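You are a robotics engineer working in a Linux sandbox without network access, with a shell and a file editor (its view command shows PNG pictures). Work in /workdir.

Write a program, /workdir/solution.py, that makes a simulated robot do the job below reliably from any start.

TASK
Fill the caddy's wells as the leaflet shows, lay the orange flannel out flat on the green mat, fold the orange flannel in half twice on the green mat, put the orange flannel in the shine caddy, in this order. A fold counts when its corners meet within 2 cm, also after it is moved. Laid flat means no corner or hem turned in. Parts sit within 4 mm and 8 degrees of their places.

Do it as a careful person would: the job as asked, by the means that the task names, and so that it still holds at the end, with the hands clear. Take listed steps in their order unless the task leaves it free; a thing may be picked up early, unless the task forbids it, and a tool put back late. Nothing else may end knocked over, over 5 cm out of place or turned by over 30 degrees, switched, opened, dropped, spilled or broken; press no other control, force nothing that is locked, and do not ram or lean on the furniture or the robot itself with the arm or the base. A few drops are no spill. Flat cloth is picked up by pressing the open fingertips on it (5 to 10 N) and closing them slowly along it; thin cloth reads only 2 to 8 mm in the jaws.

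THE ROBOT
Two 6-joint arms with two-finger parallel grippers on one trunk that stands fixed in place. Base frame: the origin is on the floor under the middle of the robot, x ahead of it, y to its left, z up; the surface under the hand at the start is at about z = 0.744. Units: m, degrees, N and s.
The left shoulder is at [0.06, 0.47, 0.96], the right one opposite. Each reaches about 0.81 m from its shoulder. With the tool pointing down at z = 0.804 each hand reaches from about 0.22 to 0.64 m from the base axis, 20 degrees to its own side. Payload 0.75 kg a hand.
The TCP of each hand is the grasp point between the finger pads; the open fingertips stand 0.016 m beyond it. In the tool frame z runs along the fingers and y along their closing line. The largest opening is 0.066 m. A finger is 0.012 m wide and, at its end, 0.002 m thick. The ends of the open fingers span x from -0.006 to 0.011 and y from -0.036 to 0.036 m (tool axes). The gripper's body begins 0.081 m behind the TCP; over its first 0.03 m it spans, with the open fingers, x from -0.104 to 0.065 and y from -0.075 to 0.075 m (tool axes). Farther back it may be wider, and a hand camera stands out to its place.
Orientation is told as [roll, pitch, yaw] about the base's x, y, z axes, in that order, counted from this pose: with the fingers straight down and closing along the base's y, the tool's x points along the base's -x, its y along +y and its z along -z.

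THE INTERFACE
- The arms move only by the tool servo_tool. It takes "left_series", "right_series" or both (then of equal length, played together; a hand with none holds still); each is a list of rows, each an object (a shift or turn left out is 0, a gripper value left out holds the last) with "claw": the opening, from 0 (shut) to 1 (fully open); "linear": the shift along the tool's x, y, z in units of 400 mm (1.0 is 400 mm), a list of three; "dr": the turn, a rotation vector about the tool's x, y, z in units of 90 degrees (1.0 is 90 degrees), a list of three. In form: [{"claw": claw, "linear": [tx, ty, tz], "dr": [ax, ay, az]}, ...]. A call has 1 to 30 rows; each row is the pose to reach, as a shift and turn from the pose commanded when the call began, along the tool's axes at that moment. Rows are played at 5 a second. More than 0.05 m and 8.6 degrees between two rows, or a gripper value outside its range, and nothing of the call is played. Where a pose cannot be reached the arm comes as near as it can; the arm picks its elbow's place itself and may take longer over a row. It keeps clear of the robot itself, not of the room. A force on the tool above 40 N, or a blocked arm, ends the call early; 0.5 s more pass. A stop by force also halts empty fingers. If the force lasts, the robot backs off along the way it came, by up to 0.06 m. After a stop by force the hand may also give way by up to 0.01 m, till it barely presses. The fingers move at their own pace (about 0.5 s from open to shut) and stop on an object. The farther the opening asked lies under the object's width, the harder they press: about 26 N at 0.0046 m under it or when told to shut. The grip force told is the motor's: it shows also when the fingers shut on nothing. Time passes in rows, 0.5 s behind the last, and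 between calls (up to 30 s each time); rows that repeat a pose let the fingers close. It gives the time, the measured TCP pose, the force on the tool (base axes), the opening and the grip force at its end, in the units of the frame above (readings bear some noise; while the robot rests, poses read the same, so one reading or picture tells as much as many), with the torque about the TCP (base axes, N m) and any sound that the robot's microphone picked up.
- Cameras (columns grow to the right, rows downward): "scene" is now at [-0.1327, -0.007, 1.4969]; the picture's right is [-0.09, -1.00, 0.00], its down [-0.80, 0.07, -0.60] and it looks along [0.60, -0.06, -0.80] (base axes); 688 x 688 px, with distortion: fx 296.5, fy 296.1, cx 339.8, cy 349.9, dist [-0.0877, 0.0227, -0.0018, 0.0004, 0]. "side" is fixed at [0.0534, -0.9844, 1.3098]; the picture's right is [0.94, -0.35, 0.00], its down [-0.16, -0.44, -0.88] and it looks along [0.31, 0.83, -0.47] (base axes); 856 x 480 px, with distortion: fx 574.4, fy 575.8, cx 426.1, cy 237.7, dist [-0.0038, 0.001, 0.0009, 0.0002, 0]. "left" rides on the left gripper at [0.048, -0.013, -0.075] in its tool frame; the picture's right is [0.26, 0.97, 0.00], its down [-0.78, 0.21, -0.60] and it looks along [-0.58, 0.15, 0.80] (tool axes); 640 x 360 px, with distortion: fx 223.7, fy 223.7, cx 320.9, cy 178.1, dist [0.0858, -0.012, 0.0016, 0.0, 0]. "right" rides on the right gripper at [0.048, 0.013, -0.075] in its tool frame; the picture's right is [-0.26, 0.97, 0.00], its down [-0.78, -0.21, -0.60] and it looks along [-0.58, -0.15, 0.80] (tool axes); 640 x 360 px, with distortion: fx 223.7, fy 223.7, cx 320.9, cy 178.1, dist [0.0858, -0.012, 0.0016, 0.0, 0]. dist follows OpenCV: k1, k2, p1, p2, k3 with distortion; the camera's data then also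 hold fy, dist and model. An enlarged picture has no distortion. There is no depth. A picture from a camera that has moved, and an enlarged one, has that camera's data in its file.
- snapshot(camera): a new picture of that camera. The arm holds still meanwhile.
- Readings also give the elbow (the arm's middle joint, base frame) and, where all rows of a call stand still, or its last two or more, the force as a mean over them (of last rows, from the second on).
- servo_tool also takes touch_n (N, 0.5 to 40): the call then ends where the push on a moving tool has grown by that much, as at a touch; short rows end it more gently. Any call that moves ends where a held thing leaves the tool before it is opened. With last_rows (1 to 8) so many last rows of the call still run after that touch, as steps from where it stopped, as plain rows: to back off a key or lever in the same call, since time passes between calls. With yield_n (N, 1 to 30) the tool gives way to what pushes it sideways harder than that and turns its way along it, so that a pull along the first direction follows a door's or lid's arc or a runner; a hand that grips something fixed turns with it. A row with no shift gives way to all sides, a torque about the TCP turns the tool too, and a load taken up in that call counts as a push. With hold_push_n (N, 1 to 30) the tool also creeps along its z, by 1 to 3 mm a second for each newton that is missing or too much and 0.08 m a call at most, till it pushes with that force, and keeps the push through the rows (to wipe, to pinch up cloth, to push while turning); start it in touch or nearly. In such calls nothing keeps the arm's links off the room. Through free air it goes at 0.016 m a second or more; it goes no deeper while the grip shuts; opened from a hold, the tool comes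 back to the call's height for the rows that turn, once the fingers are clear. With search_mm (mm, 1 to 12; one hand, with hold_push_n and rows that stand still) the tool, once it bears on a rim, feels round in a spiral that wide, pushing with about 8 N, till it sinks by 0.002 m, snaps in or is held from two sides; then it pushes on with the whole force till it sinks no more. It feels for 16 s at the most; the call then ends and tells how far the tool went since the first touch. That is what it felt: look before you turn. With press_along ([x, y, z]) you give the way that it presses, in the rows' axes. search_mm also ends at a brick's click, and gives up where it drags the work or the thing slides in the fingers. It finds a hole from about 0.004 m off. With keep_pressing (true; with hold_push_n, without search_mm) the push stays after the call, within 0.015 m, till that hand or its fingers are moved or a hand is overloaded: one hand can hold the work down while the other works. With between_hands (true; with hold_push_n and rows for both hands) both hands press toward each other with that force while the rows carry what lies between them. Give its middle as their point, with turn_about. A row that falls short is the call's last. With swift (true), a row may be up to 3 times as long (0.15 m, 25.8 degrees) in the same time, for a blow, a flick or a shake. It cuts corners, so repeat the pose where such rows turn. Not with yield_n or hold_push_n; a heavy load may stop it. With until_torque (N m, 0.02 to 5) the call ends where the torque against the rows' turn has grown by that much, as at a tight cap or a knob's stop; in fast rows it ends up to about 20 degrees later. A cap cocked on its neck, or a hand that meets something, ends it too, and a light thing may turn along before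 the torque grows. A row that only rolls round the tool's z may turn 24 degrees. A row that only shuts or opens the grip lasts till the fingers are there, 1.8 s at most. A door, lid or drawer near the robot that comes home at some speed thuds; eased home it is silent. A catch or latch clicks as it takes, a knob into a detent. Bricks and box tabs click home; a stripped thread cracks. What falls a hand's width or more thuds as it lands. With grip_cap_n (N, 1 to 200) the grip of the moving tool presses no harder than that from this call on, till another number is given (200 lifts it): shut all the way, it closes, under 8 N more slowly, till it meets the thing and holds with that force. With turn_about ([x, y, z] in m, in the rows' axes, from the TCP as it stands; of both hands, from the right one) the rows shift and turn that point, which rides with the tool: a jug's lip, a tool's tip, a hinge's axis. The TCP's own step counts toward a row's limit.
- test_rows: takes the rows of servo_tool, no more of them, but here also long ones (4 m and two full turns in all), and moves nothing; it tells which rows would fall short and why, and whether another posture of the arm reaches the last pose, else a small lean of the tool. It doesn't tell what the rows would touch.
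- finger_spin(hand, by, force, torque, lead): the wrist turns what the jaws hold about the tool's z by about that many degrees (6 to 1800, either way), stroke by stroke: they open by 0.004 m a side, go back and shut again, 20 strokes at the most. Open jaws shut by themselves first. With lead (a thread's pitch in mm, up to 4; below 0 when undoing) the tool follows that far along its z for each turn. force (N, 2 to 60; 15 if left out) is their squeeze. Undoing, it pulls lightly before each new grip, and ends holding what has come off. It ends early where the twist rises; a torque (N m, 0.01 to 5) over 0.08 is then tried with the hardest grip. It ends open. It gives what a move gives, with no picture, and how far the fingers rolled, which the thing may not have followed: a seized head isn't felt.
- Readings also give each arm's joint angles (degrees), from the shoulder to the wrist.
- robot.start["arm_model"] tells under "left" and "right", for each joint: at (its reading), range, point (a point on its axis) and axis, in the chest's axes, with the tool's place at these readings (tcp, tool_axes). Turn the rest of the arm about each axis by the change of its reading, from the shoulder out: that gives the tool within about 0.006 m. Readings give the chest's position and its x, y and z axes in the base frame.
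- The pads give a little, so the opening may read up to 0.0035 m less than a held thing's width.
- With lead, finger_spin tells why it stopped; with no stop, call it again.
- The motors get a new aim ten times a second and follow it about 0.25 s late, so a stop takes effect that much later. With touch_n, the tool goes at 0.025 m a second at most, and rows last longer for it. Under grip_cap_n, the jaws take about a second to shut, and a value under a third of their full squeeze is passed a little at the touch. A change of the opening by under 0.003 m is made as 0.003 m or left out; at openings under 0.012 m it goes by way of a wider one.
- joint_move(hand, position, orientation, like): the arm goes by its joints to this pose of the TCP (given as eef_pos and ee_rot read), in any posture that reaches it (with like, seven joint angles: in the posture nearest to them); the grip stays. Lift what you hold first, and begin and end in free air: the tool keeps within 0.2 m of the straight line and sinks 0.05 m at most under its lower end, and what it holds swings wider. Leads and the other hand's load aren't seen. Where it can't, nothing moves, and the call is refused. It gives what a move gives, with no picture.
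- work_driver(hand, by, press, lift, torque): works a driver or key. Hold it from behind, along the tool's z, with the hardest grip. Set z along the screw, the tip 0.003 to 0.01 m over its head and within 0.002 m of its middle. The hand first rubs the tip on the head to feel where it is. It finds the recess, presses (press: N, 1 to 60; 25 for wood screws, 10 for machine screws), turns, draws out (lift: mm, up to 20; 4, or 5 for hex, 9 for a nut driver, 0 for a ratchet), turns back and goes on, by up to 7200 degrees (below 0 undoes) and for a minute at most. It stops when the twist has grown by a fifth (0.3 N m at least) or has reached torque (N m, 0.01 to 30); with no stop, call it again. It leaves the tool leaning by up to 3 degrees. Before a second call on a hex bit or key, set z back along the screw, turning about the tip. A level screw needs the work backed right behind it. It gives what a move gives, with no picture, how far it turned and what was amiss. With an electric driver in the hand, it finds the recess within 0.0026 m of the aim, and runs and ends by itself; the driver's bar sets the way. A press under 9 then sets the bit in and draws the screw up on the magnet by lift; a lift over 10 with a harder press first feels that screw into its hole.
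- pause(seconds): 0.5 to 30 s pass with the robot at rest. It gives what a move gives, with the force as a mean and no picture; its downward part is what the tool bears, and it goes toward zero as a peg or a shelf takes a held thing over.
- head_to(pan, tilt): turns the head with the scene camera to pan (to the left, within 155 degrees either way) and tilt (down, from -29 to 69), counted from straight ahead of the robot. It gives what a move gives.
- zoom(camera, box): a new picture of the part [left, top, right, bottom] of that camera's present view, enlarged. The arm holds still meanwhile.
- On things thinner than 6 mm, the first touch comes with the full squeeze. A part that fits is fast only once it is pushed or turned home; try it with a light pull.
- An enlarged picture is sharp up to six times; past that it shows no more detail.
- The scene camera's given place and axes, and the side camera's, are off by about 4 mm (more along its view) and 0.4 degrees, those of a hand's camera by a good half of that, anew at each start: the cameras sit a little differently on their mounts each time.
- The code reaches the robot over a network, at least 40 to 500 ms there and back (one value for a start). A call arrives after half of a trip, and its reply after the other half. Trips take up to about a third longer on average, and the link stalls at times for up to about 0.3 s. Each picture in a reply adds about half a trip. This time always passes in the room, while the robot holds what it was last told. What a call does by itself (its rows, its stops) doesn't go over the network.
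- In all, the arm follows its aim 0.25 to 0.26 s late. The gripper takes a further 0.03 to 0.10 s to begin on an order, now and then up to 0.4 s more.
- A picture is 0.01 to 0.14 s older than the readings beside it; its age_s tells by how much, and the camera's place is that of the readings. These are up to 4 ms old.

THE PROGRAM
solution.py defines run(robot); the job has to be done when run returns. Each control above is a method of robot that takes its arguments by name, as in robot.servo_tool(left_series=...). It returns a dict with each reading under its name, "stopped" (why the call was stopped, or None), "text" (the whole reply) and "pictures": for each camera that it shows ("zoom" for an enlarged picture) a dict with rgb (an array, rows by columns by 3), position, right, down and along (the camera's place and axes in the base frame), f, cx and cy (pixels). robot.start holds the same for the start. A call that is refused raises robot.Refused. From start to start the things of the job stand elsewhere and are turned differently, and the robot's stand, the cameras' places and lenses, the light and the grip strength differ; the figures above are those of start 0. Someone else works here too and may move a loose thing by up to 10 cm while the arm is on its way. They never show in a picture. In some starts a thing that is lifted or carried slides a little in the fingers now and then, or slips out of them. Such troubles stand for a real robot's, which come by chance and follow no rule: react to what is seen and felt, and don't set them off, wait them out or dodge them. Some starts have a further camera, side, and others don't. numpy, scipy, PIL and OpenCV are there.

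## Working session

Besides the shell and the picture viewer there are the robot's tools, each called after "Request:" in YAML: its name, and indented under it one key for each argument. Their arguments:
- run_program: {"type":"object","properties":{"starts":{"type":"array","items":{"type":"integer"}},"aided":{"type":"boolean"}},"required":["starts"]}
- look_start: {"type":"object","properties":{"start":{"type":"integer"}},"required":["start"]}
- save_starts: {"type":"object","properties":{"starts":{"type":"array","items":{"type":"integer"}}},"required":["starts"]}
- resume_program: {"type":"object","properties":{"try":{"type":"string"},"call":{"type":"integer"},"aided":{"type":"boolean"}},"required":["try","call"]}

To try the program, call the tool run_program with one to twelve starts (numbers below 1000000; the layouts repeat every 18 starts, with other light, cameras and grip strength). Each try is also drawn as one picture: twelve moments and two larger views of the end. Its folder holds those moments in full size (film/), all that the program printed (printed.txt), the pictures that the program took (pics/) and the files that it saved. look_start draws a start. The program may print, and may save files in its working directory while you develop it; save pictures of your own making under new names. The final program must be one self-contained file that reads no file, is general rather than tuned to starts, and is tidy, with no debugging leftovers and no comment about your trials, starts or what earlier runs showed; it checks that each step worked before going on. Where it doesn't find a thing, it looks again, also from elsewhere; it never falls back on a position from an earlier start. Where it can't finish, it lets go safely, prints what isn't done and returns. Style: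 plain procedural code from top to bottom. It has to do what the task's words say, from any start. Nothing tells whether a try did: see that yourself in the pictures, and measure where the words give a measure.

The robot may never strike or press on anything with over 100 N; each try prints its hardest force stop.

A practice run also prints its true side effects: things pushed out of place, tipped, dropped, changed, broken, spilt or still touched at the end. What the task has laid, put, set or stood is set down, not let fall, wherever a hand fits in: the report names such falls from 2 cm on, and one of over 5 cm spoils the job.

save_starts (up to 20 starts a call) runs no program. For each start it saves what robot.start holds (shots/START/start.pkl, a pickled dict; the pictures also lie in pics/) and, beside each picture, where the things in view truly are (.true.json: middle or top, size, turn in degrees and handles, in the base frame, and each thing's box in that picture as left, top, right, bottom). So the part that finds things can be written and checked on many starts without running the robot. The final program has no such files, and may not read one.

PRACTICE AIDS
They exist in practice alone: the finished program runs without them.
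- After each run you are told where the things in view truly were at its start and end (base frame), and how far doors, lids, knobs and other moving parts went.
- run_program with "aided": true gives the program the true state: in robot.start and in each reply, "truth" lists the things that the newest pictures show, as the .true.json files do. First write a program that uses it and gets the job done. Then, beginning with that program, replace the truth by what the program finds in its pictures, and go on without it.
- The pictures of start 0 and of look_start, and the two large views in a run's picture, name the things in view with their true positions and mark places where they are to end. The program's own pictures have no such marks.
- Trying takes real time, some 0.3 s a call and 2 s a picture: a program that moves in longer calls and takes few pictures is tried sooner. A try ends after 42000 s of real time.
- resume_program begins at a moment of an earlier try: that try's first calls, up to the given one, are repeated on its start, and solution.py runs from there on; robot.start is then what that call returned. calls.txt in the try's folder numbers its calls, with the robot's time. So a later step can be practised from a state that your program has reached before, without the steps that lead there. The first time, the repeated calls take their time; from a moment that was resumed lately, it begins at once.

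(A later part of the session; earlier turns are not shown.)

Request:
run_program:
  starts: [1,3,5,7,9,11,12,14,16,19,20,22]
  aided: true

```text
start 1: the program ran to its end; ended at 1015 s after 641 calls; force stops 0; side effects: none; picture: runs/072_start1/film.png
truly, at the start (base frame, m): wax tin middle [0.344, 0.299, 0.753], turned -88.0 degrees; dauber middle [0.312, 0.089, 0.779], turned -42.0 degrees; cream jar middle [0.4, 0.086, 0.764], turned -93.0 degrees; edge dye bottle middle [0.374, 0.156, 0.777], turned -101.0 degrees; orange flannel middle [0.636, 0.19, 0.753], its own corners [[0.668, 0.173, 0.741], [0.637, 0.086, 0.741], [0.622, 0.079, 0.749], [0.544, 0.26, 0.741]], 37% lying open; green mat top [0.495, -0.135, 0.744], turned -90.0 degrees; caddy top [0.525, -0.46, 0.746], turned -90.0 degrees; shine caddy middle [0.485, -0.46, 0.756], turned -90.0 degrees; leaflet middle [0.767, -0.334, 0.873], turned -96.0 degrees
truly, at the end (base frame, m): wax tin middle [0.381, -0.376, 0.759], turned -153.0 degrees; dauber middle [0.381, -0.44, 0.785], turned -170.0 degrees; cream jar middle [0.381, -0.498, 0.77], turned 125.0 degrees; edge dye bottle middle [0.38, -0.555, 0.783], turned 124.0 degrees; orange flannel middle [0.518, 0.013, 0.751], its own corners [[0.491, 0.125, 0.743], [0.559, 0.093, 0.788], [0.533, -0.106, 0.754], [0.387, -0.091, 0.753]], 59% lying open; green mat top [0.495, -0.135, 0.744], turned -90.0 degrees; caddy top [0.525, -0.46, 0.746], turned -90.0 degrees; dark heel lift middle [0.394, 0.623, 0.761], turned 0.0 degrees; rubber top piece middle [0.394, 0.535, 0.762], turned 0.0 degrees; steel shank middle [0.43, 0.473, 0.76], turned 0.0 degrees; dark heel lift middle [0.494, 0.623, 0.761], turned 0.0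 degrees; cork filler middle [0.497, 0.536, 0.76], turned 0.0 degrees; leather sole middle [0.495, 0.723, 0.768], turned 0.0 degrees; parts board middle [0.495, 0.615, 0.756], turned -90.0 degrees; shine caddy middle [0.485, -0.46, 0.756], turned -90.0 degrees; heel dowel middle [0.523, 0.475, 0.769], turned 0.0 degrees
last):
  File "solution.py", line 2319, in run
    f(robot)
    ~^^^^^^^
  File "solution.py", line 2379, in run
    fold_and_put_away(undone)
    ~~~~~~~~~~~~~~~~~^^^^^^^^
  File "solution.py", line 2257, in fold_and_put_away
    flannel = lay_flat()
  File "solution.py", line 2037, in lay_flat
    raise Trouble("the flannel would not lie flat")
<run_path>.Trouble: the flannel would not lie flat

start 3: the program ran to its end; ended at 756 s after 494 calls; force stops 0; side effects: none; picture: runs/072_start3/film.png
truly, at the start (base frame, m): wax tin middle [0.38, 0.354, 0.753], turned -11.0 degrees; dauber middle [0.336, 0.139, 0.779], turned -23.0 degrees; cream jar middle [0.301, 0.279, 0.764], turned 109.0 degrees; edge dye bottle middle [0.296, 0.374, 0.777], turned -120.0 degrees; orange flannel middle [0.579, 0.285, 0.755], its own corners [[0.613, 0.268, 0.741], [0.58, 0.194, 0.741], [0.61, 0.187, 0.741], [0.486, 0.32, 0.741]], 35% lying open; green mat top [0.445, -0.085, 0.744], turned -90.0 degrees; caddy top [0.475, -0.41, 0.746], turned -90.0 degrees; steel shank middle [0.38, 0.523, 0.76], turned 0.0 degrees; heel dowel middle [0.473, 0.525, 0.769], turned 0.0 degrees; heel dowel middle [0.518, 0.525, 0.769], turned 0.0 degrees; rubber top piece middle [0.344, 0.585, 0.762], turned 0.0 degrees; cork filler middle [0.447, 0.586, 0.76], turned 0.0 degrees; toe plate middle [0.541, 0.585, 0.761], turned 0.0 degrees
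truly, at the end (base frame, m): wax tin middle [0.332, -0.327, 0.759], turned -85.0 degrees; dauber middle [0.33, -0.391, 0.785], turned -28.0 degrees; cream jar middle [0.331, -0.448, 0.77], turned -40.0 degrees; edge dye bottle middle [0.33, -0.505, 0.783], turned 77.0 degrees; orange flannel middle [0.408, -0.054, 0.746], its own corners [[0.542, 0.085, 0.745], [0.541, -0.186, 0.745], [0.274, -0.191, 0.754], [0.285, 0.082, 0.747]], 99% lying open; green mat top [0.445, -0.085, 0.744], turned -90.0 degrees; caddy top [0.474, -0.41, 0.746], turned -90.0 degrees; rubber top piece middle [0.344, 0.585, 0.762], turned 0.0 degrees; dark heel lift middle [0.344, 0.673, 0.761], turned 0.0 degrees; steel shank middle [0.38, 0.523, 0.76], turned 0.0 degrees; cork filler middle [0.447, 0.586, 0.76], turned 0.0 degrees; dark heel lift middle [0.444, 0.673, 0.761], turned 0.0 degrees; parts board middle [0.445, 0.665, 0.756], turned -90.0 degrees; heel dowel middle [0.473, 0.525, 0.769], turned 0.0 degrees; leather sole middle [0.445, 0.773, 0.768], turned 0.0 degrees; heel dowel middle [0.518, 0.525, 0.769], turned 0.0 degrees
Traceback (most recent call last):
  File "solution.py", line 2319, in run
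    f(robot)
    ~^^^^^^^
  File "solution.py", line 2379, in run
    fold_and_put_away(undone)
    ~~~~~~~~~~~~~~~~~^^^^^^^^
  File "solution.py", line 2266, in fold_and_put_away
    raise Trouble("the folds did not hold")
<run_path>.Trouble: the folds did not hold

start 5: the program ran to its end; ended at 1441 s after 887 calls; force stops 0; side effects: none; picture: runs/072_start5/film.png
truly, at the start (base frame, m): wax tin middle [0.352, 0.513, 0.753], turned 90.0 degrees; dauber middle [0.337, 0.302, 0.779], turned -141.0 degrees; cream jar middle [0.345, 0.402, 0.764], turned -33.0 degrees; edge dye bottle middle [0.435, 0.313, 0.777], turned 137.0 degrees; orange flannel middle [0.593, 0.403, 0.756], its own corners [[0.616, 0.38, 0.741], [0.583, 0.298, 0.741], [0.624, 0.305, 0.742], [0.514, 0.458, 0.741]], 32% lying open; green mat top [0.445, 0.065, 0.744], turned -90.0 degrees; caddy top [0.475, -0.26, 0.746], turned -90.0 degrees; shine caddy middle [0.435, -0.26, 0.756], turned -90.0 degrees; steel shank middle [0.38, 0.673, 0.76], turned 0.0 degrees; heel dowel middle [0.473, 0.675, 0.769], turned 0.0 degrees; heel dowel middle [0.518, 0.675, 0.769], turned 0.0 degrees
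truly, at the end (base frame, m): wax tin middle [0.333, -0.177, 0.759], turned -4.0 degrees; dauber middle [0.331, -0.241, 0.785], turned -163.0 degrees; cream jar middle [0.33, -0.298, 0.77], turned -79.0 degrees; edge dye bottle middle [0.333, -0.354, 0.783], turned 118.0 degrees; orange flannel middle [0.553, 0.044, 0.754], its own corners [[0.519, -0.011, 0.758], [0.53, -0.06, 0.756], [0.456, 0.063, 0.745], [0.578, 0.168, 0.749]], 44% lying open; green mat top [0.445, 0.065, 0.744], turned -90.0 degrees; caddy top [0.475, -0.26, 0.746], turned -90.0 degrees; steel shank middle [0.38, 0.673, 0.76], turned 0.0 degrees; rubber top piece middle [0.344, 0.735, 0.762], turned 0.0 degrees; heel dowel middle [0.473, 0.675, 0.769], turned 0.0 degrees; cork filler middle [0.447, 0.736, 0.76], turned 0.0 degrees; dark heel lift middle [0.344, 0.823, 0.761], turned 0.0 degrees; toe half middle [0.478, -0.698, 0.761], turned 0.0 degrees; heel dowel middle [0.518, 0.675, 0.769], turned 0.0 degrees; toe half middle [0.477, -0.782, 0.761], turned 0.0 degrees; dark heel lift middle [0.444, 0.823, 0.761], turned 0.0 degrees
last):
  File "solution.py", line 2319, in run
    f(robot)
    ~^^^^^^^
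  File "solution.py", line 2379, in run
    fold_and_put_away(undone)
    ~~~~~~~~~~~~~~~~~^^^^^^^^
  File "solution.py", line 2257, in fold_and_put_away
    flannel = lay_flat()
  File "solution.py", line 2037, in lay_flat
    raise Trouble("the flannel would not lie flat")
<run_path>.Trouble: the flannel would not lie flat

start 7: the program ran to its end; ended at 1533 s after 945 calls; force stops 0; side effects: none; picture: runs/072_start7/film.png
truly, at the start (base frame, m): wax tin middle [0.327, 0.327, 0.753], turned 171.0 degrees; dauber middle [0.307, 0.157, 0.779], turned -72.0 degrees; cream jar middle [0.402, 0.125, 0.764], turned -127.0 degrees; edge dye bottle middle [0.305, 0.067, 0.777], turned -38.0 degrees; orange flannel middle [0.548, 0.2, 0.755], its own corners [[0.584, 0.195, 0.741], [0.605, 0.104, 0.741], [0.622, 0.14, 0.743], [0.471, 0.199, 0.741]], 32% lying open; green mat top [0.445, -0.135, 0.744], turned -90.0 degrees; caddy top [0.475, -0.46, 0.746], turned -90.0 degrees; shine caddy middle [0.435, -0.46, 0.756], turned -90.0 degrees; leaflet middle [0.724, -0.276, 0.873], turned -93.0 degrees
truly, at the end (base frame, m): wax tin middle [0.33, -0.377, 0.759], turned 101.0 degrees; dauber middle [0.33, -0.439, 0.785], turned -77.0 degrees; cream jar middle [0.33, -0.495, 0.77], turned 81.0 degrees; edge dye bottle middle [0.329, -0.553, 0.783], turned -168.0 degrees; orange flannel middle [0.528, -0.019, 0.75], its own corners [[0.563, 0.116, 0.753], [0.544, -0.136, 0.773], [0.409, -0.149, 0.745], [0.471, 0.086, 0.741]], 59% lying open; green mat top [0.445, -0.135, 0.744], turned -90.0 degrees; caddy top [0.474, -0.459, 0.746], turned -90.0 degrees; dark heel lift middle [0.344, 0.623, 0.761], turned 0.0 degrees; rubber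 top piece middle [0.344, 0.535, 0.762], turned 0.0 degrees; dark heel lift middle [0.444, 0.623, 0.761], turned 0.0 degrees; steel shank middle [0.38, 0.473, 0.76], turned 0.0 degrees; cork filler middle [0.447, 0.536, 0.76], turned 0.0 degrees; leather sole middle [0.445, 0.723, 0.768], turned 0.0 degrees; parts board middle [0.445, 0.615, 0.756], turned -90.0 degrees; heel dowel middle [0.473, 0.475, 0.769], turned 0.0 degrees; shine caddy middle [0.434, -0.459, 0.756], turned -90.0 degrees
last):
  File "solution.py", line 2319, in run
    f(robot)
    ~^^^^^^^
  File "solution.py", line 2379, in run
    fold_and_put_away(undone)
    ~~~~~~~~~~~~~~~~~^^^^^^^^
  File "solution.py", line 2257, in fold_and_put_away
    flannel = lay_flat()
  File "solution.py", line 2037, in lay_flat
    raise Trouble("the flannel would not lie flat")
<run_path>.Trouble: the flannel would not lie flat

start 9: the program ran to its end; ended at 852 s after 503 calls; force stops 0; side effects: none; picture: runs/072_start9/film.png
truly, at the start (base frame, m): wax tin middle [0.348, 0.399, 0.753], turned 103.0 degrees; dauber middle [0.3, 0.301, 0.779], turned 110.0 degrees; cream jar middle [0.374, 0.479, 0.764], turned -29.0 degrees; edge dye bottle middle [0.424, 0.316, 0.777], turned 65.0 degrees; orange flannel middle [0.589, 0.411, 0.756], its own corners [[0.614, 0.402, 0.741], [0.597, 0.319, 0.741], [0.643, 0.329, 0.742], [0.491, 0.436, 0.741]], 34% lying open; green mat top [0.445, 0.065, 0.744], turned -90.0 degrees; caddy top [0.475, -0.26, 0.746], turned -90.0 degrees; shine caddy middle [0.435, -0.26, 0.756], turned -90.0 degrees; steel shank middle [0.38, 0.673, 0.76], turned 0.0 degrees; heel dowel middle [0.473, 0.675, 0.769], turned 0.0 degrees; heel dowel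 middle [0.518, 0.675, 0.769], turned 0.0 degrees; rubber top piece middle [0.344, 0.735, 0.762], turned 0.0 degrees
truly, at the end (base frame, m): wax tin middle [0.33, -0.18, 0.759], turned 3.0 degrees; dauber middle [0.331, -0.243, 0.785], turned 96.0 degrees; cream jar middle [0.33, -0.299, 0.77], turned -93.0 degrees; edge dye bottle middle [0.333, -0.358, 0.783], turned 48.0 degrees; orange flannel middle [0.408, 0.032, 0.746], its own corners [[0.272, 0.165, 0.754], [0.281, -0.104, 0.747], [0.545, -0.109, 0.745], [0.542, 0.167, 0.745]], 98% lying open; green mat top [0.445, 0.065, 0.744], turned -90.0 degrees; caddy top [0.474, -0.261, 0.746], turned -89.0 degrees; steel shank middle [0.38, 0.673, 0.76], turned 0.0 degrees; rubber top piece middle [0.344, 0.735, 0.762], turned 0.0 degrees; heel dowel middle [0.473, 0.675, 0.769], turned 0.0 degrees; cork filler middle [0.447, 0.736, 0.76], turned 0.0 degrees; dark heel lift middle [0.344, 0.823, 0.761], turned 0.0 degrees; toe half middle [0.478, -0.698, 0.761], turned 0.0 degrees; heel dowel middle [0.518, 0.675, 0.769], turned 0.0 degrees; toe half middle [0.477, -0.782, 0.761], turned 0.0 degrees; dark heel lift middle [0.444, 0.823, 0.761], turned 0.0 degrees
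Traceback (most recent call last):
  File "solution.py", line 2319, in run
    f(robot)
    ~^^^^^^^
  File "solution.py", line 2379, in run
    fold_and_put_away(undone)
    ~~~~~~~~~~~~~~~~~^^^^^^^^
  File "solution.py", line 2266, in fold_and_put_away
    raise Trouble("the folds did not hold")
<run_path>.Trouble: the folds did not hold

start 11: the program ran to its end; ended at 1617 s after 977 calls; force stops 0; side effects: none; picture: runs/072_start11/film.png
truly, at the start (base frame, m): wax tin middle [0.306, 0.321, 0.753], turned -24.0 degrees; dauber middle [0.272, 0.21, 0.779], turned -115.0 degrees; cream jar middle [0.415, 0.285, 0.764], turned -65.0 degrees; edge dye bottle middle [0.326, 0.234, 0.777], turned -170.0 degrees; orange flannel middle [0.534, 0.423, 0.756], its own corners [[0.554, 0.404, 0.741], [0.522, 0.324, 0.761], [0.565, 0.345, 0.751], [0.458, 0.468, 0.741]], 29% lying open; green mat top [0.445, 0.015, 0.744], turned -90.0 degrees; caddy top [0.475, -0.31, 0.746], turned -90.0 degrees; steel shank middle [0.38, 0.623, 0.76], turned 0.0 degrees
truly, at the end (base frame, m): wax tin middle [0.328, -0.228, 0.759], turned -63.0 degrees; dauber middle [0.33, -0.291, 0.785], turned -33.0 degrees; cream jar middle [0.328, -0.348, 0.77], turned -94.0 degrees; edge dye bottle middle [0.328, -0.406, 0.783], turned -174.0 degrees; orange flannel middle [0.539, -0.009, 0.751], its own corners [[0.553, 0.166, 0.755], [0.472, -0.062, 0.768], [0.496, -0.181, 0.746], [0.445, 0.049, 0.754]], 50% lying open; green mat top [0.445, 0.015, 0.744], turned -90.0 degrees; caddy top [0.472, -0.31, 0.746], turned -90.0 degrees; rubber top piece middle [0.344, 0.685, 0.762], turned 0.0 degrees; steel shank middle [0.38, 0.623, 0.76], turned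 0.0 degrees; dark heel lift middle [0.344, 0.773, 0.761], turned 0.0 degrees; heel dowel middle [0.473, 0.625, 0.769], turned 0.0 degrees; cork filler middle [0.447, 0.686, 0.76], turned 0.0 degrees; heel dowel middle [0.518, 0.625, 0.769], turned 0.0 degrees; dark heel lift middle [0.444, 0.773, 0.761], turned 0.0 degrees; toe half middle [0.478, -0.748, 0.761], turned 0.0 degrees; parts board middle [0.445, 0.765, 0.756], turned -90.0 degrees
last):
  File "solution.py", line 2319, in run
    f(robot)
    ~^^^^^^^
  File "solution.py", line 2379, in run
    fold_and_put_away(undone)
    ~~~~~~~~~~~~~~~~~^^^^^^^^
  File "solution.py", line 2257, in fold_and_put_away
    flannel = lay_flat()
  File "solution.py", line 2037, in lay_flat
    raise Trouble("the flannel would not lie flat")
<run_path>.Trouble: the flannel would not lie flat

start 12: the program ran to its end; ended at 1823 s after 979 calls; force stops 0; side effects: none; picture: runs/072_start12/film.png
truly, at the start (base frame, m): wax tin middle [0.24, 0.217, 0.753], turned 143.0 degrees; dauber middle [0.265, 0.424, 0.779], turned 169.0 degrees; cream jar middle [0.317, 0.267, 0.764], turned -90.0 degrees; edge dye bottle middle [0.333, 0.174, 0.777], turned -100.0 degrees; orange flannel middle [0.496, 0.279, 0.756], its own corners [[0.525, 0.268, 0.741], [0.498, 0.177, 0.741], [0.547, 0.194, 0.744], [0.43, 0.31, 0.741]], 29% lying open; green mat top [0.395, -0.085, 0.744], turned -90.0 degrees; caddy top [0.425, -0.41, 0.746], turned -90.0 degrees; steel shank middle [0.33, 0.523, 0.76], turned 0.0 degrees; heel dowel middle [0.423, 0.525, 0.769], turned 0.0 degrees; heel dowel middle [0.468, 0.525, 0.769], turned 0.0 degrees; cork filler middle [0.397, 0.586, 0.76], turned 0.0 degrees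; rubber top piece middle [0.294, 0.585, 0.762], turned 0.0 degrees
truly, at the end (base frame, m): wax tin middle [0.279, -0.327, 0.759], turned 19.0 degrees; dauber middle [0.28, -0.391, 0.785], turned 129.0 degrees; cream jar middle [0.28, -0.447, 0.77], turned 112.0 degrees; edge dye bottle middle [0.28, -0.504, 0.783], turned 117.0 degrees; orange flannel middle [0.491, -0.027, 0.75], its own corners [[0.57, -0.123, 0.753], [0.518, 0.101, 0.755], [0.335, 0.065, 0.745], [0.442, -0.169, 0.759]], 67% lying open; green mat top [0.395, -0.085, 0.744], turned -90.0 degrees; caddy top [0.424, -0.41, 0.746], turned -90.0 degrees; rubber top piece middle [0.294, 0.585, 0.762], turned 0.0 degrees; dark heel lift middle [0.294, 0.673, 0.761], turned 0.0 degrees; dark heel lift middle [0.394, 0.673, 0.761], turned 0.0 degrees; cork filler middle [0.397, 0.586, 0.76], turned 0.0 degrees; steel shank middle [0.33, 0.523, 0.76], turned 0.0 degrees; parts board middle [0.395, 0.665, 0.756], turned -90.0 degrees; heel dowel middle [0.423, 0.525, 0.769], turned 0.0 degrees; leather sole middle [0.395, 0.773, 0.768], turned 0.0 degrees; heel dowel middle [0.468, 0.525, 0.769], turned 0.0 degrees
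last):
  File "solution.py", line 2319, in run
    f(robot)
    ~^^^^^^^
  File "solution.py", line 2379, in run
    fold_and_put_away(undone)
    ~~~~~~~~~~~~~~~~~^^^^^^^^
  File "solution.py", line 2257, in fold_and_put_away
    flannel = lay_flat()
  File "solution.py", line 2037, in lay_flat
    raise Trouble("the flannel would not lie flat")
<run_path>.Trouble: the flannel would not lie flat

start 14: the program ran to its end; ended at 1149 s after 681 calls; force stops 0; side effects: none; picture: runs/072_start14/film.png
truly, at the start (base frame, m): wax tin middle [0.238, 0.553, 0.753], turned 164.0 degrees; dauber middle [0.225, 0.315, 0.779], turned -136.0 degrees; cream jar middle [0.325, 0.525, 0.764], turned -42.0 degrees; edge dye bottle middle [0.285, 0.388, 0.777], turned -92.0 degrees; orange flannel middle [0.476, 0.44, 0.755], its own corners [[0.515, 0.427, 0.741], [0.477, 0.344, 0.741], [0.482, 0.336, 0.743], [0.403, 0.479, 0.742]], 37% lying open; green mat top [0.345, 0.065, 0.744], turned -90.0 degrees; caddy top [0.375, -0.26, 0.746], turned -90.0 degrees; shine caddy middle [0.335, -0.26, 0.756], turned -90.0 degrees; leaflet middle [0.627, -0.01, 0.873], turned -94.0 degrees; heel dowel middle [0.372, 0.675, 0.769], turned 0.0 degrees; heel dowel middle [0.417, 0.675, 0.769], turned 0.0 degrees; steel shank middle [0.28, 0.673, 0.76], turned 0.0 degrees; cork filler middle [0.347, 0.736, 0.76], turned 0.0 degrees
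truly, at the end (base frame, m): wax tin middle [0.231, -0.175, 0.759], turned -12.0 degrees; dauber middle [0.23, -0.241, 0.785], turned 49.0 degrees; cream jar middle [0.231, -0.298, 0.77], turned 129.0 degrees; edge dye bottle middle [0.23, -0.356, 0.783], turned -59.0 degrees; orange flannel middle [0.433, 0.059, 0.75], its own corners [[0.48, 0.208, 0.75], [0.472, -0.042, 0.759], [0.308, -0.084, 0.75], [0.343, 0.184, 0.745]], 65% lying open; green mat top [0.345, 0.065, 0.744], turned -90.0 degrees; caddy top [0.374, -0.26, 0.746], turned -90.0 degrees; steel shank middle [0.28, 0.673, 0.76], turned 0.0 degrees; heel dowel middle [0.372, 0.675, 0.769], turned 0.0 degrees; rubber top piece middle [0.244, 0.735, 0.762], turned 0.0 degrees; toe half middle [0.378, -0.698, 0.761], turned 0.0 degrees; heel dowel middle [0.417, 0.675, 0.769], turned 0.0 degrees; cork filler middle [0.347, 0.736, 0.76], turned 0.0 degrees; toe half middle [0.378, -0.782, 0.761], turned 0.0 degrees; toe plate middle [0.441, 0.735, 0.761], turned 0.0 degrees; dark heel lift middle [0.244, 0.823, 0.761], turned 0.0 degrees
last):
  File "solution.py", line 2319, in run
    f(robot)
    ~^^^^^^^
  File "solution.py", line 2379, in run
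    fold_and_put_away(undone)
    ~~~~~~~~~~~~~~~~~^^^^^^^^
  File "solution.py", line 2257, in fold_and_put_away
    flannel = lay_flat()
  File "solution.py", line 2037, in lay_flat
    raise Trouble("the flannel would not lie flat")
<run_path>.Trouble: the flannel would not lie flat

start 16: the program ran to its end; ended at 864 s after 522 calls; force stops 0; side effects: none; picture: runs/072_start16/film.png
truly, at the start (base frame, m): wax tin middle [0.326, 0.432, 0.753], turned -46.0 degrees; dauber middle [0.463, 0.463, 0.779], turned -102.0 degrees; cream jar middle [0.451, 0.294, 0.764], turned 157.0 degrees; edge dye bottle middle [0.341, 0.328, 0.777], turned 33.0 degrees; orange flannel middle [0.623, 0.375, 0.757], its own corners [[0.663, 0.368, 0.741], [0.658, 0.281, 0.741], [0.696, 0.303, 0.743], [0.518, 0.397, 0.741]], 30% lying open; green mat top [0.495, 0.015, 0.744], turned -90.0 degrees; caddy top [0.525, -0.31, 0.746], turned -90.0 degrees; steel shank middle [0.43, 0.623, 0.76], turned 0.0 degrees; shine caddy middle [0.485, -0.31, 0.756], turned -90.0 degrees
truly, at the end (base frame, m): wax tin middle [0.381, -0.226, 0.759], turned -130.0 degrees; dauber middle [0.382, -0.291, 0.785], turned -146.0 degrees; cream jar middle [0.381, -0.347, 0.77], turned 102.0 degrees; edge dye bottle middle [0.381, -0.405, 0.783], turned 25.0 degrees; orange flannel middle [0.46, 0.002, 0.746], its own corners [[0.336, -0.138, 0.746], [0.335, 0.137, 0.745], [0.596, 0.141, 0.745], [0.592, -0.133, 0.746]], 98% lying open; green mat top [0.495, 0.015, 0.744], turned -90.0 degrees; caddy top [0.525, -0.31, 0.746], turned -90.0 degrees; rubber top piece middle [0.394, 0.685, 0.762], turned 0.0 degrees; steel shank middle [0.43, 0.623, 0.76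], turned 0.0 degrees; dark heel lift middle [0.394, 0.773, 0.761], turned 0.0 degrees; cork filler middle [0.497, 0.686, 0.76], turned 0.0 degrees; heel dowel middle [0.523, 0.625, 0.769], turned 0.0 degrees; dark heel lift middle [0.494, 0.773, 0.761], turned 0.0 degrees; toe half middle [0.528, -0.748, 0.761], turned 0.0 degrees; parts board middle [0.495, 0.765, 0.756], turned -90.0 degrees; heel dowel middle [0.568, 0.625, 0.769], turned 0.0 degrees
Traceback (most recent call last):
  File "solution.py", line 2319, in run
    f(robot)
    ~^^^^^^^
  File "solution.py", line 2379, in run
    fold_and_put_away(undone)
    ~~~~~~~~~~~~~~~~~^^^^^^^^
  File "solution.py", line 2266, in fold_and_put_away
    raise Trouble("the folds did not hold")
<run_path>.Trouble: the folds did not hold

start 19: the program ran to its end; ended at 1415 s after 770 calls; force stops 0; side effects: none; picture: runs/072_start19/film.png
truly, at the start (base frame, m): wax tin middle [0.344, 0.299, 0.753], turned -88.0 degrees; dauber middle [0.312, 0.089, 0.779], turned -42.0 degrees; cream jar middle [0.4, 0.086, 0.764], turned -93.0 degrees; edge dye bottle middle [0.374, 0.156, 0.777], turned -101.0 degrees; orange flannel middle [0.636, 0.19, 0.753], its own corners [[0.668, 0.173, 0.741], [0.637, 0.086, 0.741], [0.622, 0.079, 0.749], [0.544, 0.26, 0.741]], 37% lying open; green mat top [0.495, -0.135, 0.744], turned -90.0 degrees; caddy top [0.525, -0.46, 0.746], turned -90.0 degrees; steel shank middle [0.43, 0.473, 0.76], turned 0.0 degrees
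truly, at the end (base frame, m): wax tin middle [0.381, -0.376, 0.759], turned -154.0 degrees; dauber middle [0.381, -0.439, 0.785], turned -165.0 degrees; cream jar middle [0.381, -0.496, 0.77], turned 124.0 degrees; edge dye bottle middle [0.38, -0.554, 0.783], turned 124.0 degrees; orange flannel middle [0.365, 0.181, 0.746], its own corners [[0.265, 0.047, 0.681], [0.424, 0.161, 0.741], [0.449, 0.34, 0.765], [0.404, 0.156, 0.748]], 37% lying open; green mat top [0.495, -0.135, 0.744], turned -90.0 degrees; caddy top [0.525, -0.46, 0.746], turned -90.0 degrees; dark heel lift middle [0.394, 0.623, 0.761], turned 0.0 degrees; rubber top piece middle [0.394, 0.535, 0.762], turned 0.0 degrees; steel shank middle [0.43, 0.473, 0.76], turned 0.0 degrees; dark heel lift middle [0.494, 0.623, 0.761], turned 0.0 degrees; leather sole middle [0.495, 0.723, 0.768], turned 0.0 degrees; cork filler middle [0.497, 0.536, 0.76], turned 0.0 degrees; parts board middle [0.495, 0.615, 0.756], turned -90.0 degrees; shine caddy middle [0.485, -0.46, 0.756], turned -90.0 degrees; heel dowel middle [0.523, 0.475, 0.769], turned 0.0 degrees
last):
  File "solution.py", line 2319, in run
    f(robot)
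    ~^^^^^^^
  File "solution.py", line 2379, in run
    fold_and_put_away(undone)
    ~~~~~~~~~~~~~~~~~^^^^^^^^
  File "solution.py", line 2257, in fold_and_put_away
    flannel = lay_flat()
  File "solution.py", line 2037, in lay_flat
    raise Trouble("the flannel would not lie flat")
<run_path>.Trouble: the flannel would not lie flat

start 20: the program ran to its end; ended at 259 s after 117 calls; force stops 0; side effects: none; picture: runs/072_start20/film.png
truly, at the start (base frame, m): wax tin middle [0.357, 0.349, 0.753], turned 146.0 degrees; dauber middle [0.269, 0.063, 0.779], turned -17.0 degrees; cream jar middle [0.381, 0.215, 0.764], turned -94.0 degrees; edge dye bottle middle [0.36, 0.147, 0.777], turned 86.0 degrees; orange flannel middle [0.531, 0.164, 0.755], its own corners [[0.561, 0.152, 0.741], [0.532, 0.056, 0.741], [0.546, 0.065, 0.743], [0.446, 0.223, 0.741]], 37% lying open; green mat top [0.445, -0.135, 0.744], turned -90.0 degrees; caddy top [0.475, -0.46, 0.746], turned -90.0 degrees; shine caddy middle [0.435, -0.46, 0.756], turned -90.0 degrees; leaflet middle [0.737, -0.318, 0.873], turned -89.0 degrees; steel shank middle [0.38, 0.473, 0.76], turned 0.0 degrees; heel dowel middle [0.473, 0.475, 0.769], turned 0.0 degrees
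truly, at the end (base frame, m): wax tin middle [0.33, -0.379, 0.759], turned 54.0 degrees; dauber middle [0.326, -0.433, 0.787], turned -135.0 degrees; cream jar middle [0.381, 0.215, 0.764], turned -94.0 degrees; edge dye bottle middle [0.36, 0.147, 0.777], turned 86.0 degrees; orange flannel middle [0.531, 0.164, 0.755], its own corners [[0.561, 0.152, 0.741], [0.532, 0.056, 0.741], [0.546, 0.065, 0.743], [0.446, 0.223, 0.741]], 37% lying open; green mat top [0.445, -0.135, 0.744], turned -90.0 degrees; caddy top [0.475, -0.461, 0.746], turned -90.0 degrees; shine caddy middle [0.435, -0.461, 0.756], turned -90.0 degrees; dark heel lift middle [0.344, 0.623, 0.761], turned 0.0 degrees; rubber top piece middle [0.344, 0.535, 0.762], turned 0.0 degrees; dark heel lift middle [0.444, 0.623, 0.761], turned 0.0 degrees; steel shank middle [0.38, 0.473, 0.76], turned 0.0 degrees; cork filler middle [0.447, 0.536, 0.76], turned 0.0 degrees; leather sole middle [0.445, 0.723, 0.768], turned 0.0 degrees; parts board middle [0.445, 0.615, 0.756], turned -90.0 degrees; leaflet middle [0.737, -0.318, 0.873], turned -89.0 degrees
   ~~~~~~~~~~^^
  File "solution.py", line 1387, in fill_wells
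    fill_well(empty[0])
    ~~~~~~~~~^^^^^^^^^^
  File "solution.py", line 1345, in fill_well
    place, axis, things = find_part(number)
                          ~~~~~~~~~^^^^^^^^
  File "solution.py", line 1111, in find_part
    raise Trouble(f"the {PARTS[number]['name']} was not found")
<run_path>.Trouble: the dauber was not found

start 22: the program ran to its end; ended at 1111 s after 686 calls; force stops 0; side effects: none; picture: runs/072_start22/film.png
truly, at the start (base frame, m): wax tin middle [0.343, 0.172, 0.753], turned 34.0 degrees; dauber middle [0.35, 0.304, 0.779], turned 171.0 degrees; cream jar middle [0.47, 0.357, 0.764], turned -118.0 degrees; edge dye bottle middle [0.453, 0.156, 0.777], turned -59.0 degrees; orange flannel middle [0.635, 0.193, 0.757], its own corners [[0.657, 0.172, 0.741], [0.649, 0.104, 0.758], [0.65, 0.091, 0.761], [0.579, 0.271, 0.741]], 29% lying open; green mat top [0.495, -0.135, 0.744], turned -90.0 degrees; caddy top [0.525, -0.46, 0.746], turned -90.0 degrees; steel shank middle [0.43, 0.473, 0.76], turned 0.0 degrees; heel dowel middle [0.522, 0.475, 0.769], turned 0.0 degrees; heel dowel middle [0.567, 0.475, 0.769], turned 0.0 degrees; rubber top piece middle [0.394, 0.535, 0.762], turned 0.0 degrees; cork filler middle [0.497, 0.536, 0.76], turned 0.0 degrees
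truly, at the end (base frame, m): wax tin middle [0.383, -0.377, 0.759], turned -17.0 degrees; dauber middle [0.381, -0.441, 0.785], turned 29.0 degrees; cream jar middle [0.381, -0.497, 0.77], turned 69.0 degrees; edge dye bottle middle [0.381, -0.554, 0.783], turned 169.0 degrees; orange flannel middle [0.454, -0.11, 0.747], its own corners [[0.582, -0.255, 0.748], [0.326, -0.235, 0.745], [0.334, 0.032, 0.746], [0.591, 0.017, 0.753]], 96% lying open; green mat top [0.495, -0.135, 0.744], turned -90.0 degrees; caddy top [0.525, -0.46, 0.746], turned -90.0 degrees; dark heel lift middle [0.394, 0.623, 0.761], turned 0.0 degrees; rubber top piece middle [0.394, 0.535, 0.762], turned 0.0 degrees; steel shank middle [0.43, 0.473, 0.76], turned 0.0 degrees; dark heel lift middle [0.494, 0.623, 0.761], turned 0.0 degrees; cork filler middle [0.497, 0.536, 0.76], turned 0.0 degrees; leather sole middle [0.495, 0.723, 0.768], turned 0.0 degrees; parts board middle [0.495, 0.615, 0.756], turned -90.0 degrees; shine caddy middle [0.485, -0.46, 0.756], turned -90.0 degrees; heel dowel middle [0.522, 0.475, 0.769], turned 0.0 degrees
Traceback (most recent call last):
  File "solution.py", line 2319, in run
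    f(robot)
    ~^^^^^^^
  File "solution.py", line 2379, in run
    fold_and_put_away(undone)
    ~~~~~~~~~~~~~~~~~^^^^^^^^
  File "solution.py", line 2266, in fold_and_put_away
    raise Trouble("the folds did not hold")
<run_path>.Trouble: the folds did not hold
```

```bash
cd /workdir && cat dev/fl2.sh && for s in 3 9 16 22; do echo "== $s"; dev/fl2.sh runs/072_start$s | cut -c1-200; done
```

```text
#!/bin/bash
# fl2.sh run : flatten log
sed -E 's/np\.(int64|float64)//g; s/([0-9]\.[0-9]{3})[0-9]+/\1/g; s/  +/ /g; s/\[ /[/g; s/array//g' $1/log.txt | sed -n '/MARK filled/,$p' | grep -E "SMOOTH|SLIDE|HEM |FIRST|TAKE|SECOND|STRETCH|CLOTH look|SHORT|STOP|REFUS|FREE|THICK|PAIRS|DOUBLED|TRAY" | sed -E 's/CLOTH look //; s/ \[\[.*//; s/ t[0-9]+//' | cut -c1-${2:-110}
== 3
246 round0 A 0.400 S [158. 256. 177. 136.] G [45. 23. 18. 4.] N 79 F 79 0.35
246 FIRST (([0.608, 0.191]), '0.39') False
258 TAKE left True 0.004 corner 0.39 true 0.018
267 drag A 0.256 S [329. 173. 161. 91.] G [78. 1. 18. 8.] N 18 F 79 0.25
279 TAKE left True 0.002 corner 0.09 true 0.018
285 held A 0.381 S [280. 206. 193. 182.] G [70. 0. 56. 1.] N 79 F 79 0.34
285 SECOND (([0.332, 0.077]), '0.00 0.00')
294 STOPPED servo_tool stopped in row 5 (right hand): the held thing left the tool; the commanded pose is now 
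299 TAKE right True 0.002 corner 0.00 true 0.037
306 STRETCH 0.267 0.250 [0.002, 0.002]
314 held A 0.690 S [207. 239. 349. 263.] G [3. 78. 11. 2.] N 79 F 40 0.62
314 SECOND (([0.325 , -0.023]), '0.06 0.05')
326 TAKE right True 0.002 corner 0.06 true 0.032
332 STRETCH 0.255 0.243 [0.002, 0.001]
339 round1 A 0.461 S [306. 171. 177. 168.] G [33. 23. 5. 53.] N 42 F 79 0.41
339 FIRST (([0.463, 0.097]), '0.50') True
351 TAKE left True 0.002 corner 0.50 true 0.040
353 held A 0.306 S [142. 123. 205. 184.] G [2. 10. 62. 1.] N 79 F 18 0.36
353 SECOND (([0.558, -0.140]), '0.28 0.23')
365 TAKE right True 0.002 corner 0.28 true 0.037
370 STRETCH 0.236 0.217 [0.002, 0.001]
377 round2 A 0.822 S [265. 228. 276. 223.] G [14. 3. 7. 22.] N 9 F 23 0.75
377 SMOOTH -1 0.009 0.023 (([0.389, -0.015 , 0.745 ]), 1.640, (0.242)) [0.418 -0.050 0.001]
389 HEM -1 0.243 ['0.002', '0.002']
401 round3 A 1.033 S [275. 273. 273. 278.] G [1. 17. 2. 4.] N 17 F 4 0.97
401 SMOOTH 1 0.017 0.004 (([0.560, -0.028, 0.745 ]), 1.649, (0.241)) [0.418 -0.015 0.001]
424 HEM 1 0.242 ['0.003', '0.002']
436 round4 A 1.024 S [276. 271. 275. 271.] G [8. 5. 4. 8.] N 5 F 8 0.95
450 round5 A 1.030 S [277. 276. 277. 266.] G [6. 7. 3. 8.] N 7 F 8 0.97
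462 HEM -1 0.244 ['0.002', '0.002']
467 FREE [-0.005 0.134 -0.012 -0.134] gap 0.011 [0.064 0.066 0.068]
472 FREE [-0.006 0.136 -0.010 -0.133] gap 0.011 [0.065 0.066 0.068]
477 FREE [-0.009 0.134 -0.013 -0.135] gap 0.011 [0.065 0.066 0.068]
482 FREE [-0.005 0.137 -0.014 -0.131] gap 0.010 [0.065 0.066 0.068]
494 first_fold A 1.039 S [278. 273. 276. 277.] G [4. 16. 6. 8.] N 16 F 8 0.99
494 PAIRS [257. 267. 271. 273. 371. 385.]
494 DOUBLED [0.061 0.062 0.06 ]
== 9
214 round0 A 0.405 S [165. 232. 173. 152.] G [31. 31. 15. 23.] N 79 F 46 0.34
214 FIRST (([0.465, 0.447]), '0.15') False
226 TAKE left True 0.002 corner 0.15 true 0.015
234 drag A 0.431 S [329. 239. 230. 213.] G [84. 2. 77. 19.] N 79 F 84 0.41
257 TAKE left True 0.003 corner 0.69 true 0.029
263 held A 0.604 S [334. 185. 302. 153.] G [62. 10. 45. 12.] N 51 F 79 0.55
263 SECOND (([0.356, 0.035]), '0.00 0.00')
286 TAKE right True 0.002 corner 0.00 true 0.055
291 STRETCH 0.321 0.318 [0.002, 0.002]
298 held A 0.568 S [136. 240. 331. 262.] G [5. 5. 50. 1.] N 79 F 42 0.47
298 SECOND (([0.344, 0.103]), '0.46 0.09')
308 TAKE right True 0.002 corner 0.46 true 0.024
313 STRETCH 0.226 0.214 [0.002, 0.002]
320 round1 A 0.563 S [226. 147. 165. 284.] G [0. 0. 27. 27.] N 79 F 79 0.54
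320 FIRST (([0.341, -0.03 ]), '0.70') False
343 TAKE left True 0.002 corner 0.70 true 0.023
348 trailed A 0.388 S [140. 145. 391. 185.] G [2. 14. 58. 1.] N 79 F 23 0.37
350 held A 0.389 S [141. 140. 387. 186.] G [3. 10. 59. 1.] N 79 F 23 0.37
350 SECOND (([0.304, 0.042]), '0.45 0.01')
362 TAKE right True 0.002 corner 0.45 true 0.032
367 STRETCH 0.321 0.321 [0.002, 0.002]
374 held A 0.514 S [538. 198. 254. 294.] G [175. 8. 22. 12.] N 79 F 175 0.44
374 SECOND (([0.363, 0.060]), '0.83 0.60')
386 TAKE right True 0.002 corner 0.83 true 0.032
390 STRETCH 0.226 0.212 [0.001, 0.002]
397 round2 A 0.856 S [265. 245. 272. 222.] G [16. 7. 2. 2.] N 7 F 19 0.79
397 SMOOTH -1 0.007 0.019 (([0.362, 0.056, 0.745 ]), 1.669, (0.233)) [0.411 0.035 0.001]
409 HEM -1 0.234 ['0.002', '0.003']
421 round3 A 1.010 S [276. 258. 275. 276.] G [0. 6. 8. 1.] N 11 F 4 0.96
421 SMOOTH 1 0.011 0.004 (([0.543, 0.034, 0.745 ]), 1.580, (0.242)) [0.411 0. 0.001]
433 HEM 1 0.243 ['0.002', '0.002']
445 round4 A 1.047 S [281. 271. 280. 272.] G [8. 4. 8. 5.] N 8 F 8 0.97
459 round5 A 1.038 S [280. 268. 276. 277.] G [5. 3. 5. 7.] N 5 F 7 0.97
471 HEM -1 0.243 ['0.002', '0.002']
476 FREE [-0.010 0.127 -0.005 -0.143] gap 0.011 [0.057 0.055 0.053]
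481 FREE [-0.002 0.130 0.001 -0.142] gap 0.011 [0.056 0.055 0.053]
486 FREE [-0.01 0.128 -0.001 -0.144] gap 0.011 [0.056 0.055 0.053]
491 FREE [-0.007 0.126 0.002 -0.145] gap 0.011 [0.056 0.055 0.053]
503 first_fold A 1.041 S [281. 274. 274. 275.] G [6. 7. 9. 3.] N 9 F 6 0.98
503 PAIRS [264. 269. 270. 276. 376. 387.]
503 DOUBLED [0.066 0.067 0.065]
== 16
225 round0 A 0.368 S [174. 134. 148. 239.] G [13. 4. 28. 30.] N 79 F 79 0.3
225 FIRST (([0.516, 0.418]), '0.31') False
235 TAKE left True 0.002 corner 0.31 true 0.050
243 drag A 0.446 S [146. 111. 362. 225.] G [5. 2. 70. 3.] N 79 F 14 0.44
266 TAKE left True 0.002 corner 0.75 true 0.024
272 held A 0.430 S [380. 192. 131. 169.] G [47. 3. 15. 31.] N 35 F 79 0.38
272 SECOND (([0.427, 0.074]), '0.00 0.01')
284 TAKE right True 0.003 corner 0.00 true 0.053
289 STRETCH 0.256 0.244 [0.002, 0.003]
296 round1 A 0.496 S [159. 239. 277. 192.] G [9. 15. 52. 2.] N 79 F 42 0.44
296 FIRST (([0.591, 0.140]), '0.38') True
309 TAKE left True 0.004 corner 0.38 true 0.008
311 held A 0.426 S [195. 154. 149. 281.] G [3. 15. 1. 63.] N 33 F 79 0.42
311 SECOND (([0.582, -0.132]), '0.14 0.16')
324 TAKE right True 0.004 corner 0.14 true 0.019
329 STRETCH 0.252 0.240 [0.004, 0.004]
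337 round2 A 0.491 S [165. 238. 321. 175.] G [13. 23. 50. 0.] N 79 F 79 0.45
337 FIRST (([0.380, 0.050]), '0.81') False
349 TAKE left True 0.002 corner 0.81 true 0.038
354 trailed A 0.342 S [178. 216. 429. 133.] G [0. 134. 35. 22.] N 134 F 42 0.32
356 held A 0.342 S [177. 218. 432. 133.] G [0. 137. 36. 22.] N 137 F 42 0.32
356 SECOND (([0.392, 0.065]), '0.00 0.01')
368 TAKE right True 0.005 corner 0.00 true 0.006
374 STRETCH 0.294 0.282 [0.002, 0.004]
381 held A 0.427 S [330. 188. 121. 146.] G [13. 4. 5. 5.] N 40 F 42 0.4
381 SECOND (([0.410, -0.052]), '0.29 0.30')
392 TAKE right True 0.002 corner 0.29 true 0.033
395 STRETCH 0.222 0.210 [0.002, 0.002]
402 round3 A 0.865 S [261. 232. 279. 238.] G [7. 5. 6. 12.] N 6 F 14 0.8
402 SMOOTH -1 0.006 0.014 (([0.361, 0.012, 0.745 ]), 1.574, (0.245)) [0.467 -0.000 -0.006 ]
414 HEM -1 0.245 ['0.002', '0.003']
426 round4 A 1.034 S [271. 276. 279. 274.] G [1. 12. 12. 1.] N 12 F 2 0.98
426 SMOOTH 1 0.012 0.002 (([0.599, 0.006, 0.745 ]), 1.571, (0.233)) [0.427 -0.000 -0.006 ]
426 SLIDE [0.461 0.002 0.026] [0.427 -0.000 -0.006 ]
440 slid A 1.090 S [269. 288. 281. 292.] G [1. 8. 13. 2.] N 13 F 2 0.97
452 HEM 1 0.231 ['0.002', '0.003']
464 round5 A 1.036 S [272. 271. 279. 276.] G [0. 4. 8. 1.] N 8 F 7 0.97
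478 round6 A 1.026 S [266. 271. 281. 274.] G [1. 5. 7. 0.] N 7 F 7 0.97
490 HEM -1 0.247 ['0.003', '0.002']
495 FREE [-0.002 0.144 -0.000 -0.120] gap 0.009 [0.06 0.058 0.057]
500 FREE [0.007 0.132 0.005 -0.119] gap 0.010 [0.06 0.059 0.058]
505 FREE [-0.004 0.134 -0.007 -0.120] gap 0.010 [0.059 0.058 0.057]
510 FREE [0.007 0.136 0.004 -0.120] gap 0.011 [0.06 0.059 0.058]
522 first_fold A 1.033 S [276. 276. 278. 273.] G [4. 12. 12. 4.] N 12 F 4 0.98
522 PAIRS [256. 261. 274. 275. 373. 381.]
522 DOUBLED [0.066 0.068 0.066]
== 22
245 round0 A 0.332 S [116. 156. 248. 147.] G [10. 38. 42. 14.] N 79 F 20 0.29
245 FIRST (([0.567, 0.255]), '0.10') False
257 TAKE left True 0.002 corner 0.10 true 0.048
265 drag A 0.379 S [150. 132. 392. 188.] G [5. 22. 45. 3.] N 79 F 7 0.37
277 TAKE left True 0.003 corner 0.03 true 0.031
283 held A 0.443 S [359. 192. 127. 162.] G [48. 2. 3. 14.] N 42 F 79 0.39
283 SECOND (([0.533, 0.024]), '0.05 0.00')
295 TAKE right True 0.007 corner 0.05 true 0.016
301 STRETCH 0.328 0.324 [0.002, 0.001]
308 held A 0.522 S [860. 244. 318. 516.] G [2. 17. 39. 555.] N 79 F 555 0.47
308 SECOND (([0.546, -0.169]), '0.14 0.00')
320 TAKE right True 0.002 corner 0.14 true 0.025
324 STRETCH 0.320 0.318 [0.002, 0.002]
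334 round1 A 0.500 S [181. 146. 259. 255.] G [1. 16. 8. 1.] N 38 F 37 0.45
334 FIRST (([0.352, 0.008]), '0.87') True
346 TAKE left True 0.002 corner 0.87 true 0.034
348 held A 0.266 S [653. 223. 385. 852.] G [37. 10. 241. 266.] N 241 F 266 0.43
348 SECOND (([0.539 , -0.153]), '0.06 0.02')
360 TAKE right True 0.002 corner 0.06 true 0.031
365 STRETCH 0.217 0.207 [0.002, 0.002]
372 round2 A 0.589 S [234. 281. 203. 198.] G [15. 61. 1. 4.] N 79 F 27 0.56
372 FIRST (([0.381, 0.118]), '0.75') False
384 TAKE left True 0.002 corner 0.75 true 0.031
389 trailed A 0.551 S [225. 157. 381. 167.] G [19. 31. 47. 13.] N 79 F 19 0.52
391 held A 0.551 S [227. 156. 381. 167.] G [20. 31. 47. 13.] N 79 F 20 0.52
391 SECOND (([0.374, 0.001]), '0.00 0.00')
403 TAKE right True 0.002 corner 0.00 true 0.053
409 STRETCH 0.328 0.319 [0.002, 0.002]
416 held A 0.515 S [405. 202. 72. 252.] G [13. 2. 7. 45.] N 34 F 79 0.45
416 SECOND (([0.350, 0.010]), '0.55 0.21')
428 TAKE right True 0.003 corner 0.55 true 0.022
432 STRETCH 0.217 0.204 [0.002, 0.004]
439 round3 A 0.438 S [287. 188. 162. 236.] G [67. 3. 4. 6.] N 36 F 79 0.43
439 FIRST (([0.554, 0.101]), '0.44') False
450 TAKE left True 0.003 corner 0.44 true 0.036
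463 RETAKE left True 0.004
468 trailed A 0.205 S [84. 141. 199. 108.] G [2. 40. 8. 4.] N 79 F 27 0.23
473 drag A 0.252 S [234. 84. 140. 135.] G [1. 3. 4. 21.] N 19 F 79 0.26
485 TAKE left True 0.008 corner 0.05 true 0.033
491 held A 0.410 S [192. 131. 272. 143.] G [28. 9. 17. 10.] N 79 F 42 0.37
491 SECOND (([0.423, 0.091]), '0.00 0.00')
503 TAKE right True 0.002 corner 0.00 true 0.059
509 STRETCH 0.237 0.225 [0.003, 0.002]
516 round4 A 0.379 S [334. 232. 203. 116.] G [94. 12. 45. 0.] N 79 F 94 0.33
516 FIRST (([0.479, 0.089]), '0.71') False
528 TAKE left True 0.002 corner 0.71 true 0.026
533 trailed A 0.487 S [388. 160. 220. 315.] G [1. 23. 2. 146.] N 79 F 146 0.48
535 held A 0.488 S [386. 159. 220. 311.] G [1. 22. 2. 143.] N 79 F 143 0.48
535 SECOND (([0.319, 0.099 ]), '0.54 0.54')
547 TAKE right True 0.002 corner 0.54 true 0.031
550 STRETCH 0.216 0.203 [0.002, 0.002]
557 round5 A 0.805 S [255. 208. 273. 246.] G [7. 1. 9. 25.] N 10 F 33 0.74
557 SMOOTH -1 0.010 0.033 (([0.369, -0.002, 0.745 ]), 1.464, (0.234)) [0.464 -0.104 -0.007]
569 HEM -1 0.234 ['0.002', '0.002']
581 round6 A 1.007 S [275. 264. 273. 272.] G [1. 1. 11. 8.] N 11 F 8 0.97
581 SMOOTH 1 0.011 0.008 (([0.595 , -0.094, 0.745 ]), 1.548, (0.241)) [0.464 -0.104 -0.007]
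581 SLIDE [0.461 -0.098 0.032] [0.464 -0.104 -0.007]
581 FIRST (([0.325, 0.030]), '0.25') True
593 TAKE left True 0.002 corner 0.25 true 0.025
595 held A 0.643 S [196. 139. 259. 393.] G [3. 1. 64. 62.] N 79 F 79 0.91
595 SECOND (([0.321, -0.228]), '0.65 0.66')
607 TAKE right True 0.002 corner 0.65 true 0.037
611 STRETCH 0.232 0.214 [0.002, 0.002]
618 round7 A 0.805 S [274. 218. 269. 222.] G [23. 4. 2. 18.] N 6 F 27 0.75
618 SMOOTH -1 0.006 0.027 (([0.389 , 0.028, 0.745 ]), 1.469, (0.231)) [0.464 -0.104 -0.007]
630 HEM -1 0.231 ['0.002', '0.002']
642 round8 A 1.019 S [273. 265. 278. 276.] G [9. 4. 4. 7.] N 4 F 9 0.96
654 HEM -1 0.244 ['0.002', '0.002']
659 FREE [0.007 0.054 -0.003 -0.151 ] gap 0.011 [0.061 0.067 0.071]
664 FREE [0.006 0.055 -0.001 -0.151] gap 0.009 [0.061 0.066 0.07 ]
669 FREE [0.002 0.057 -0.006 -0.151] gap 0.011 [0.061 0.066 0.071]
674 FREE [0.008 0.057 -0.001 -0.151] gap 0.011 [0.061 0.066 0.071]
686 first_fold A 1.015 S [277. 270. 275. 270.] G [12. 10. 8. 4.] N 10 F 12 0.96
686 PAIRS [257. 258. 267. 272. 366. 379.]
686 DOUBLED [0.059 0.062 0.059]
```

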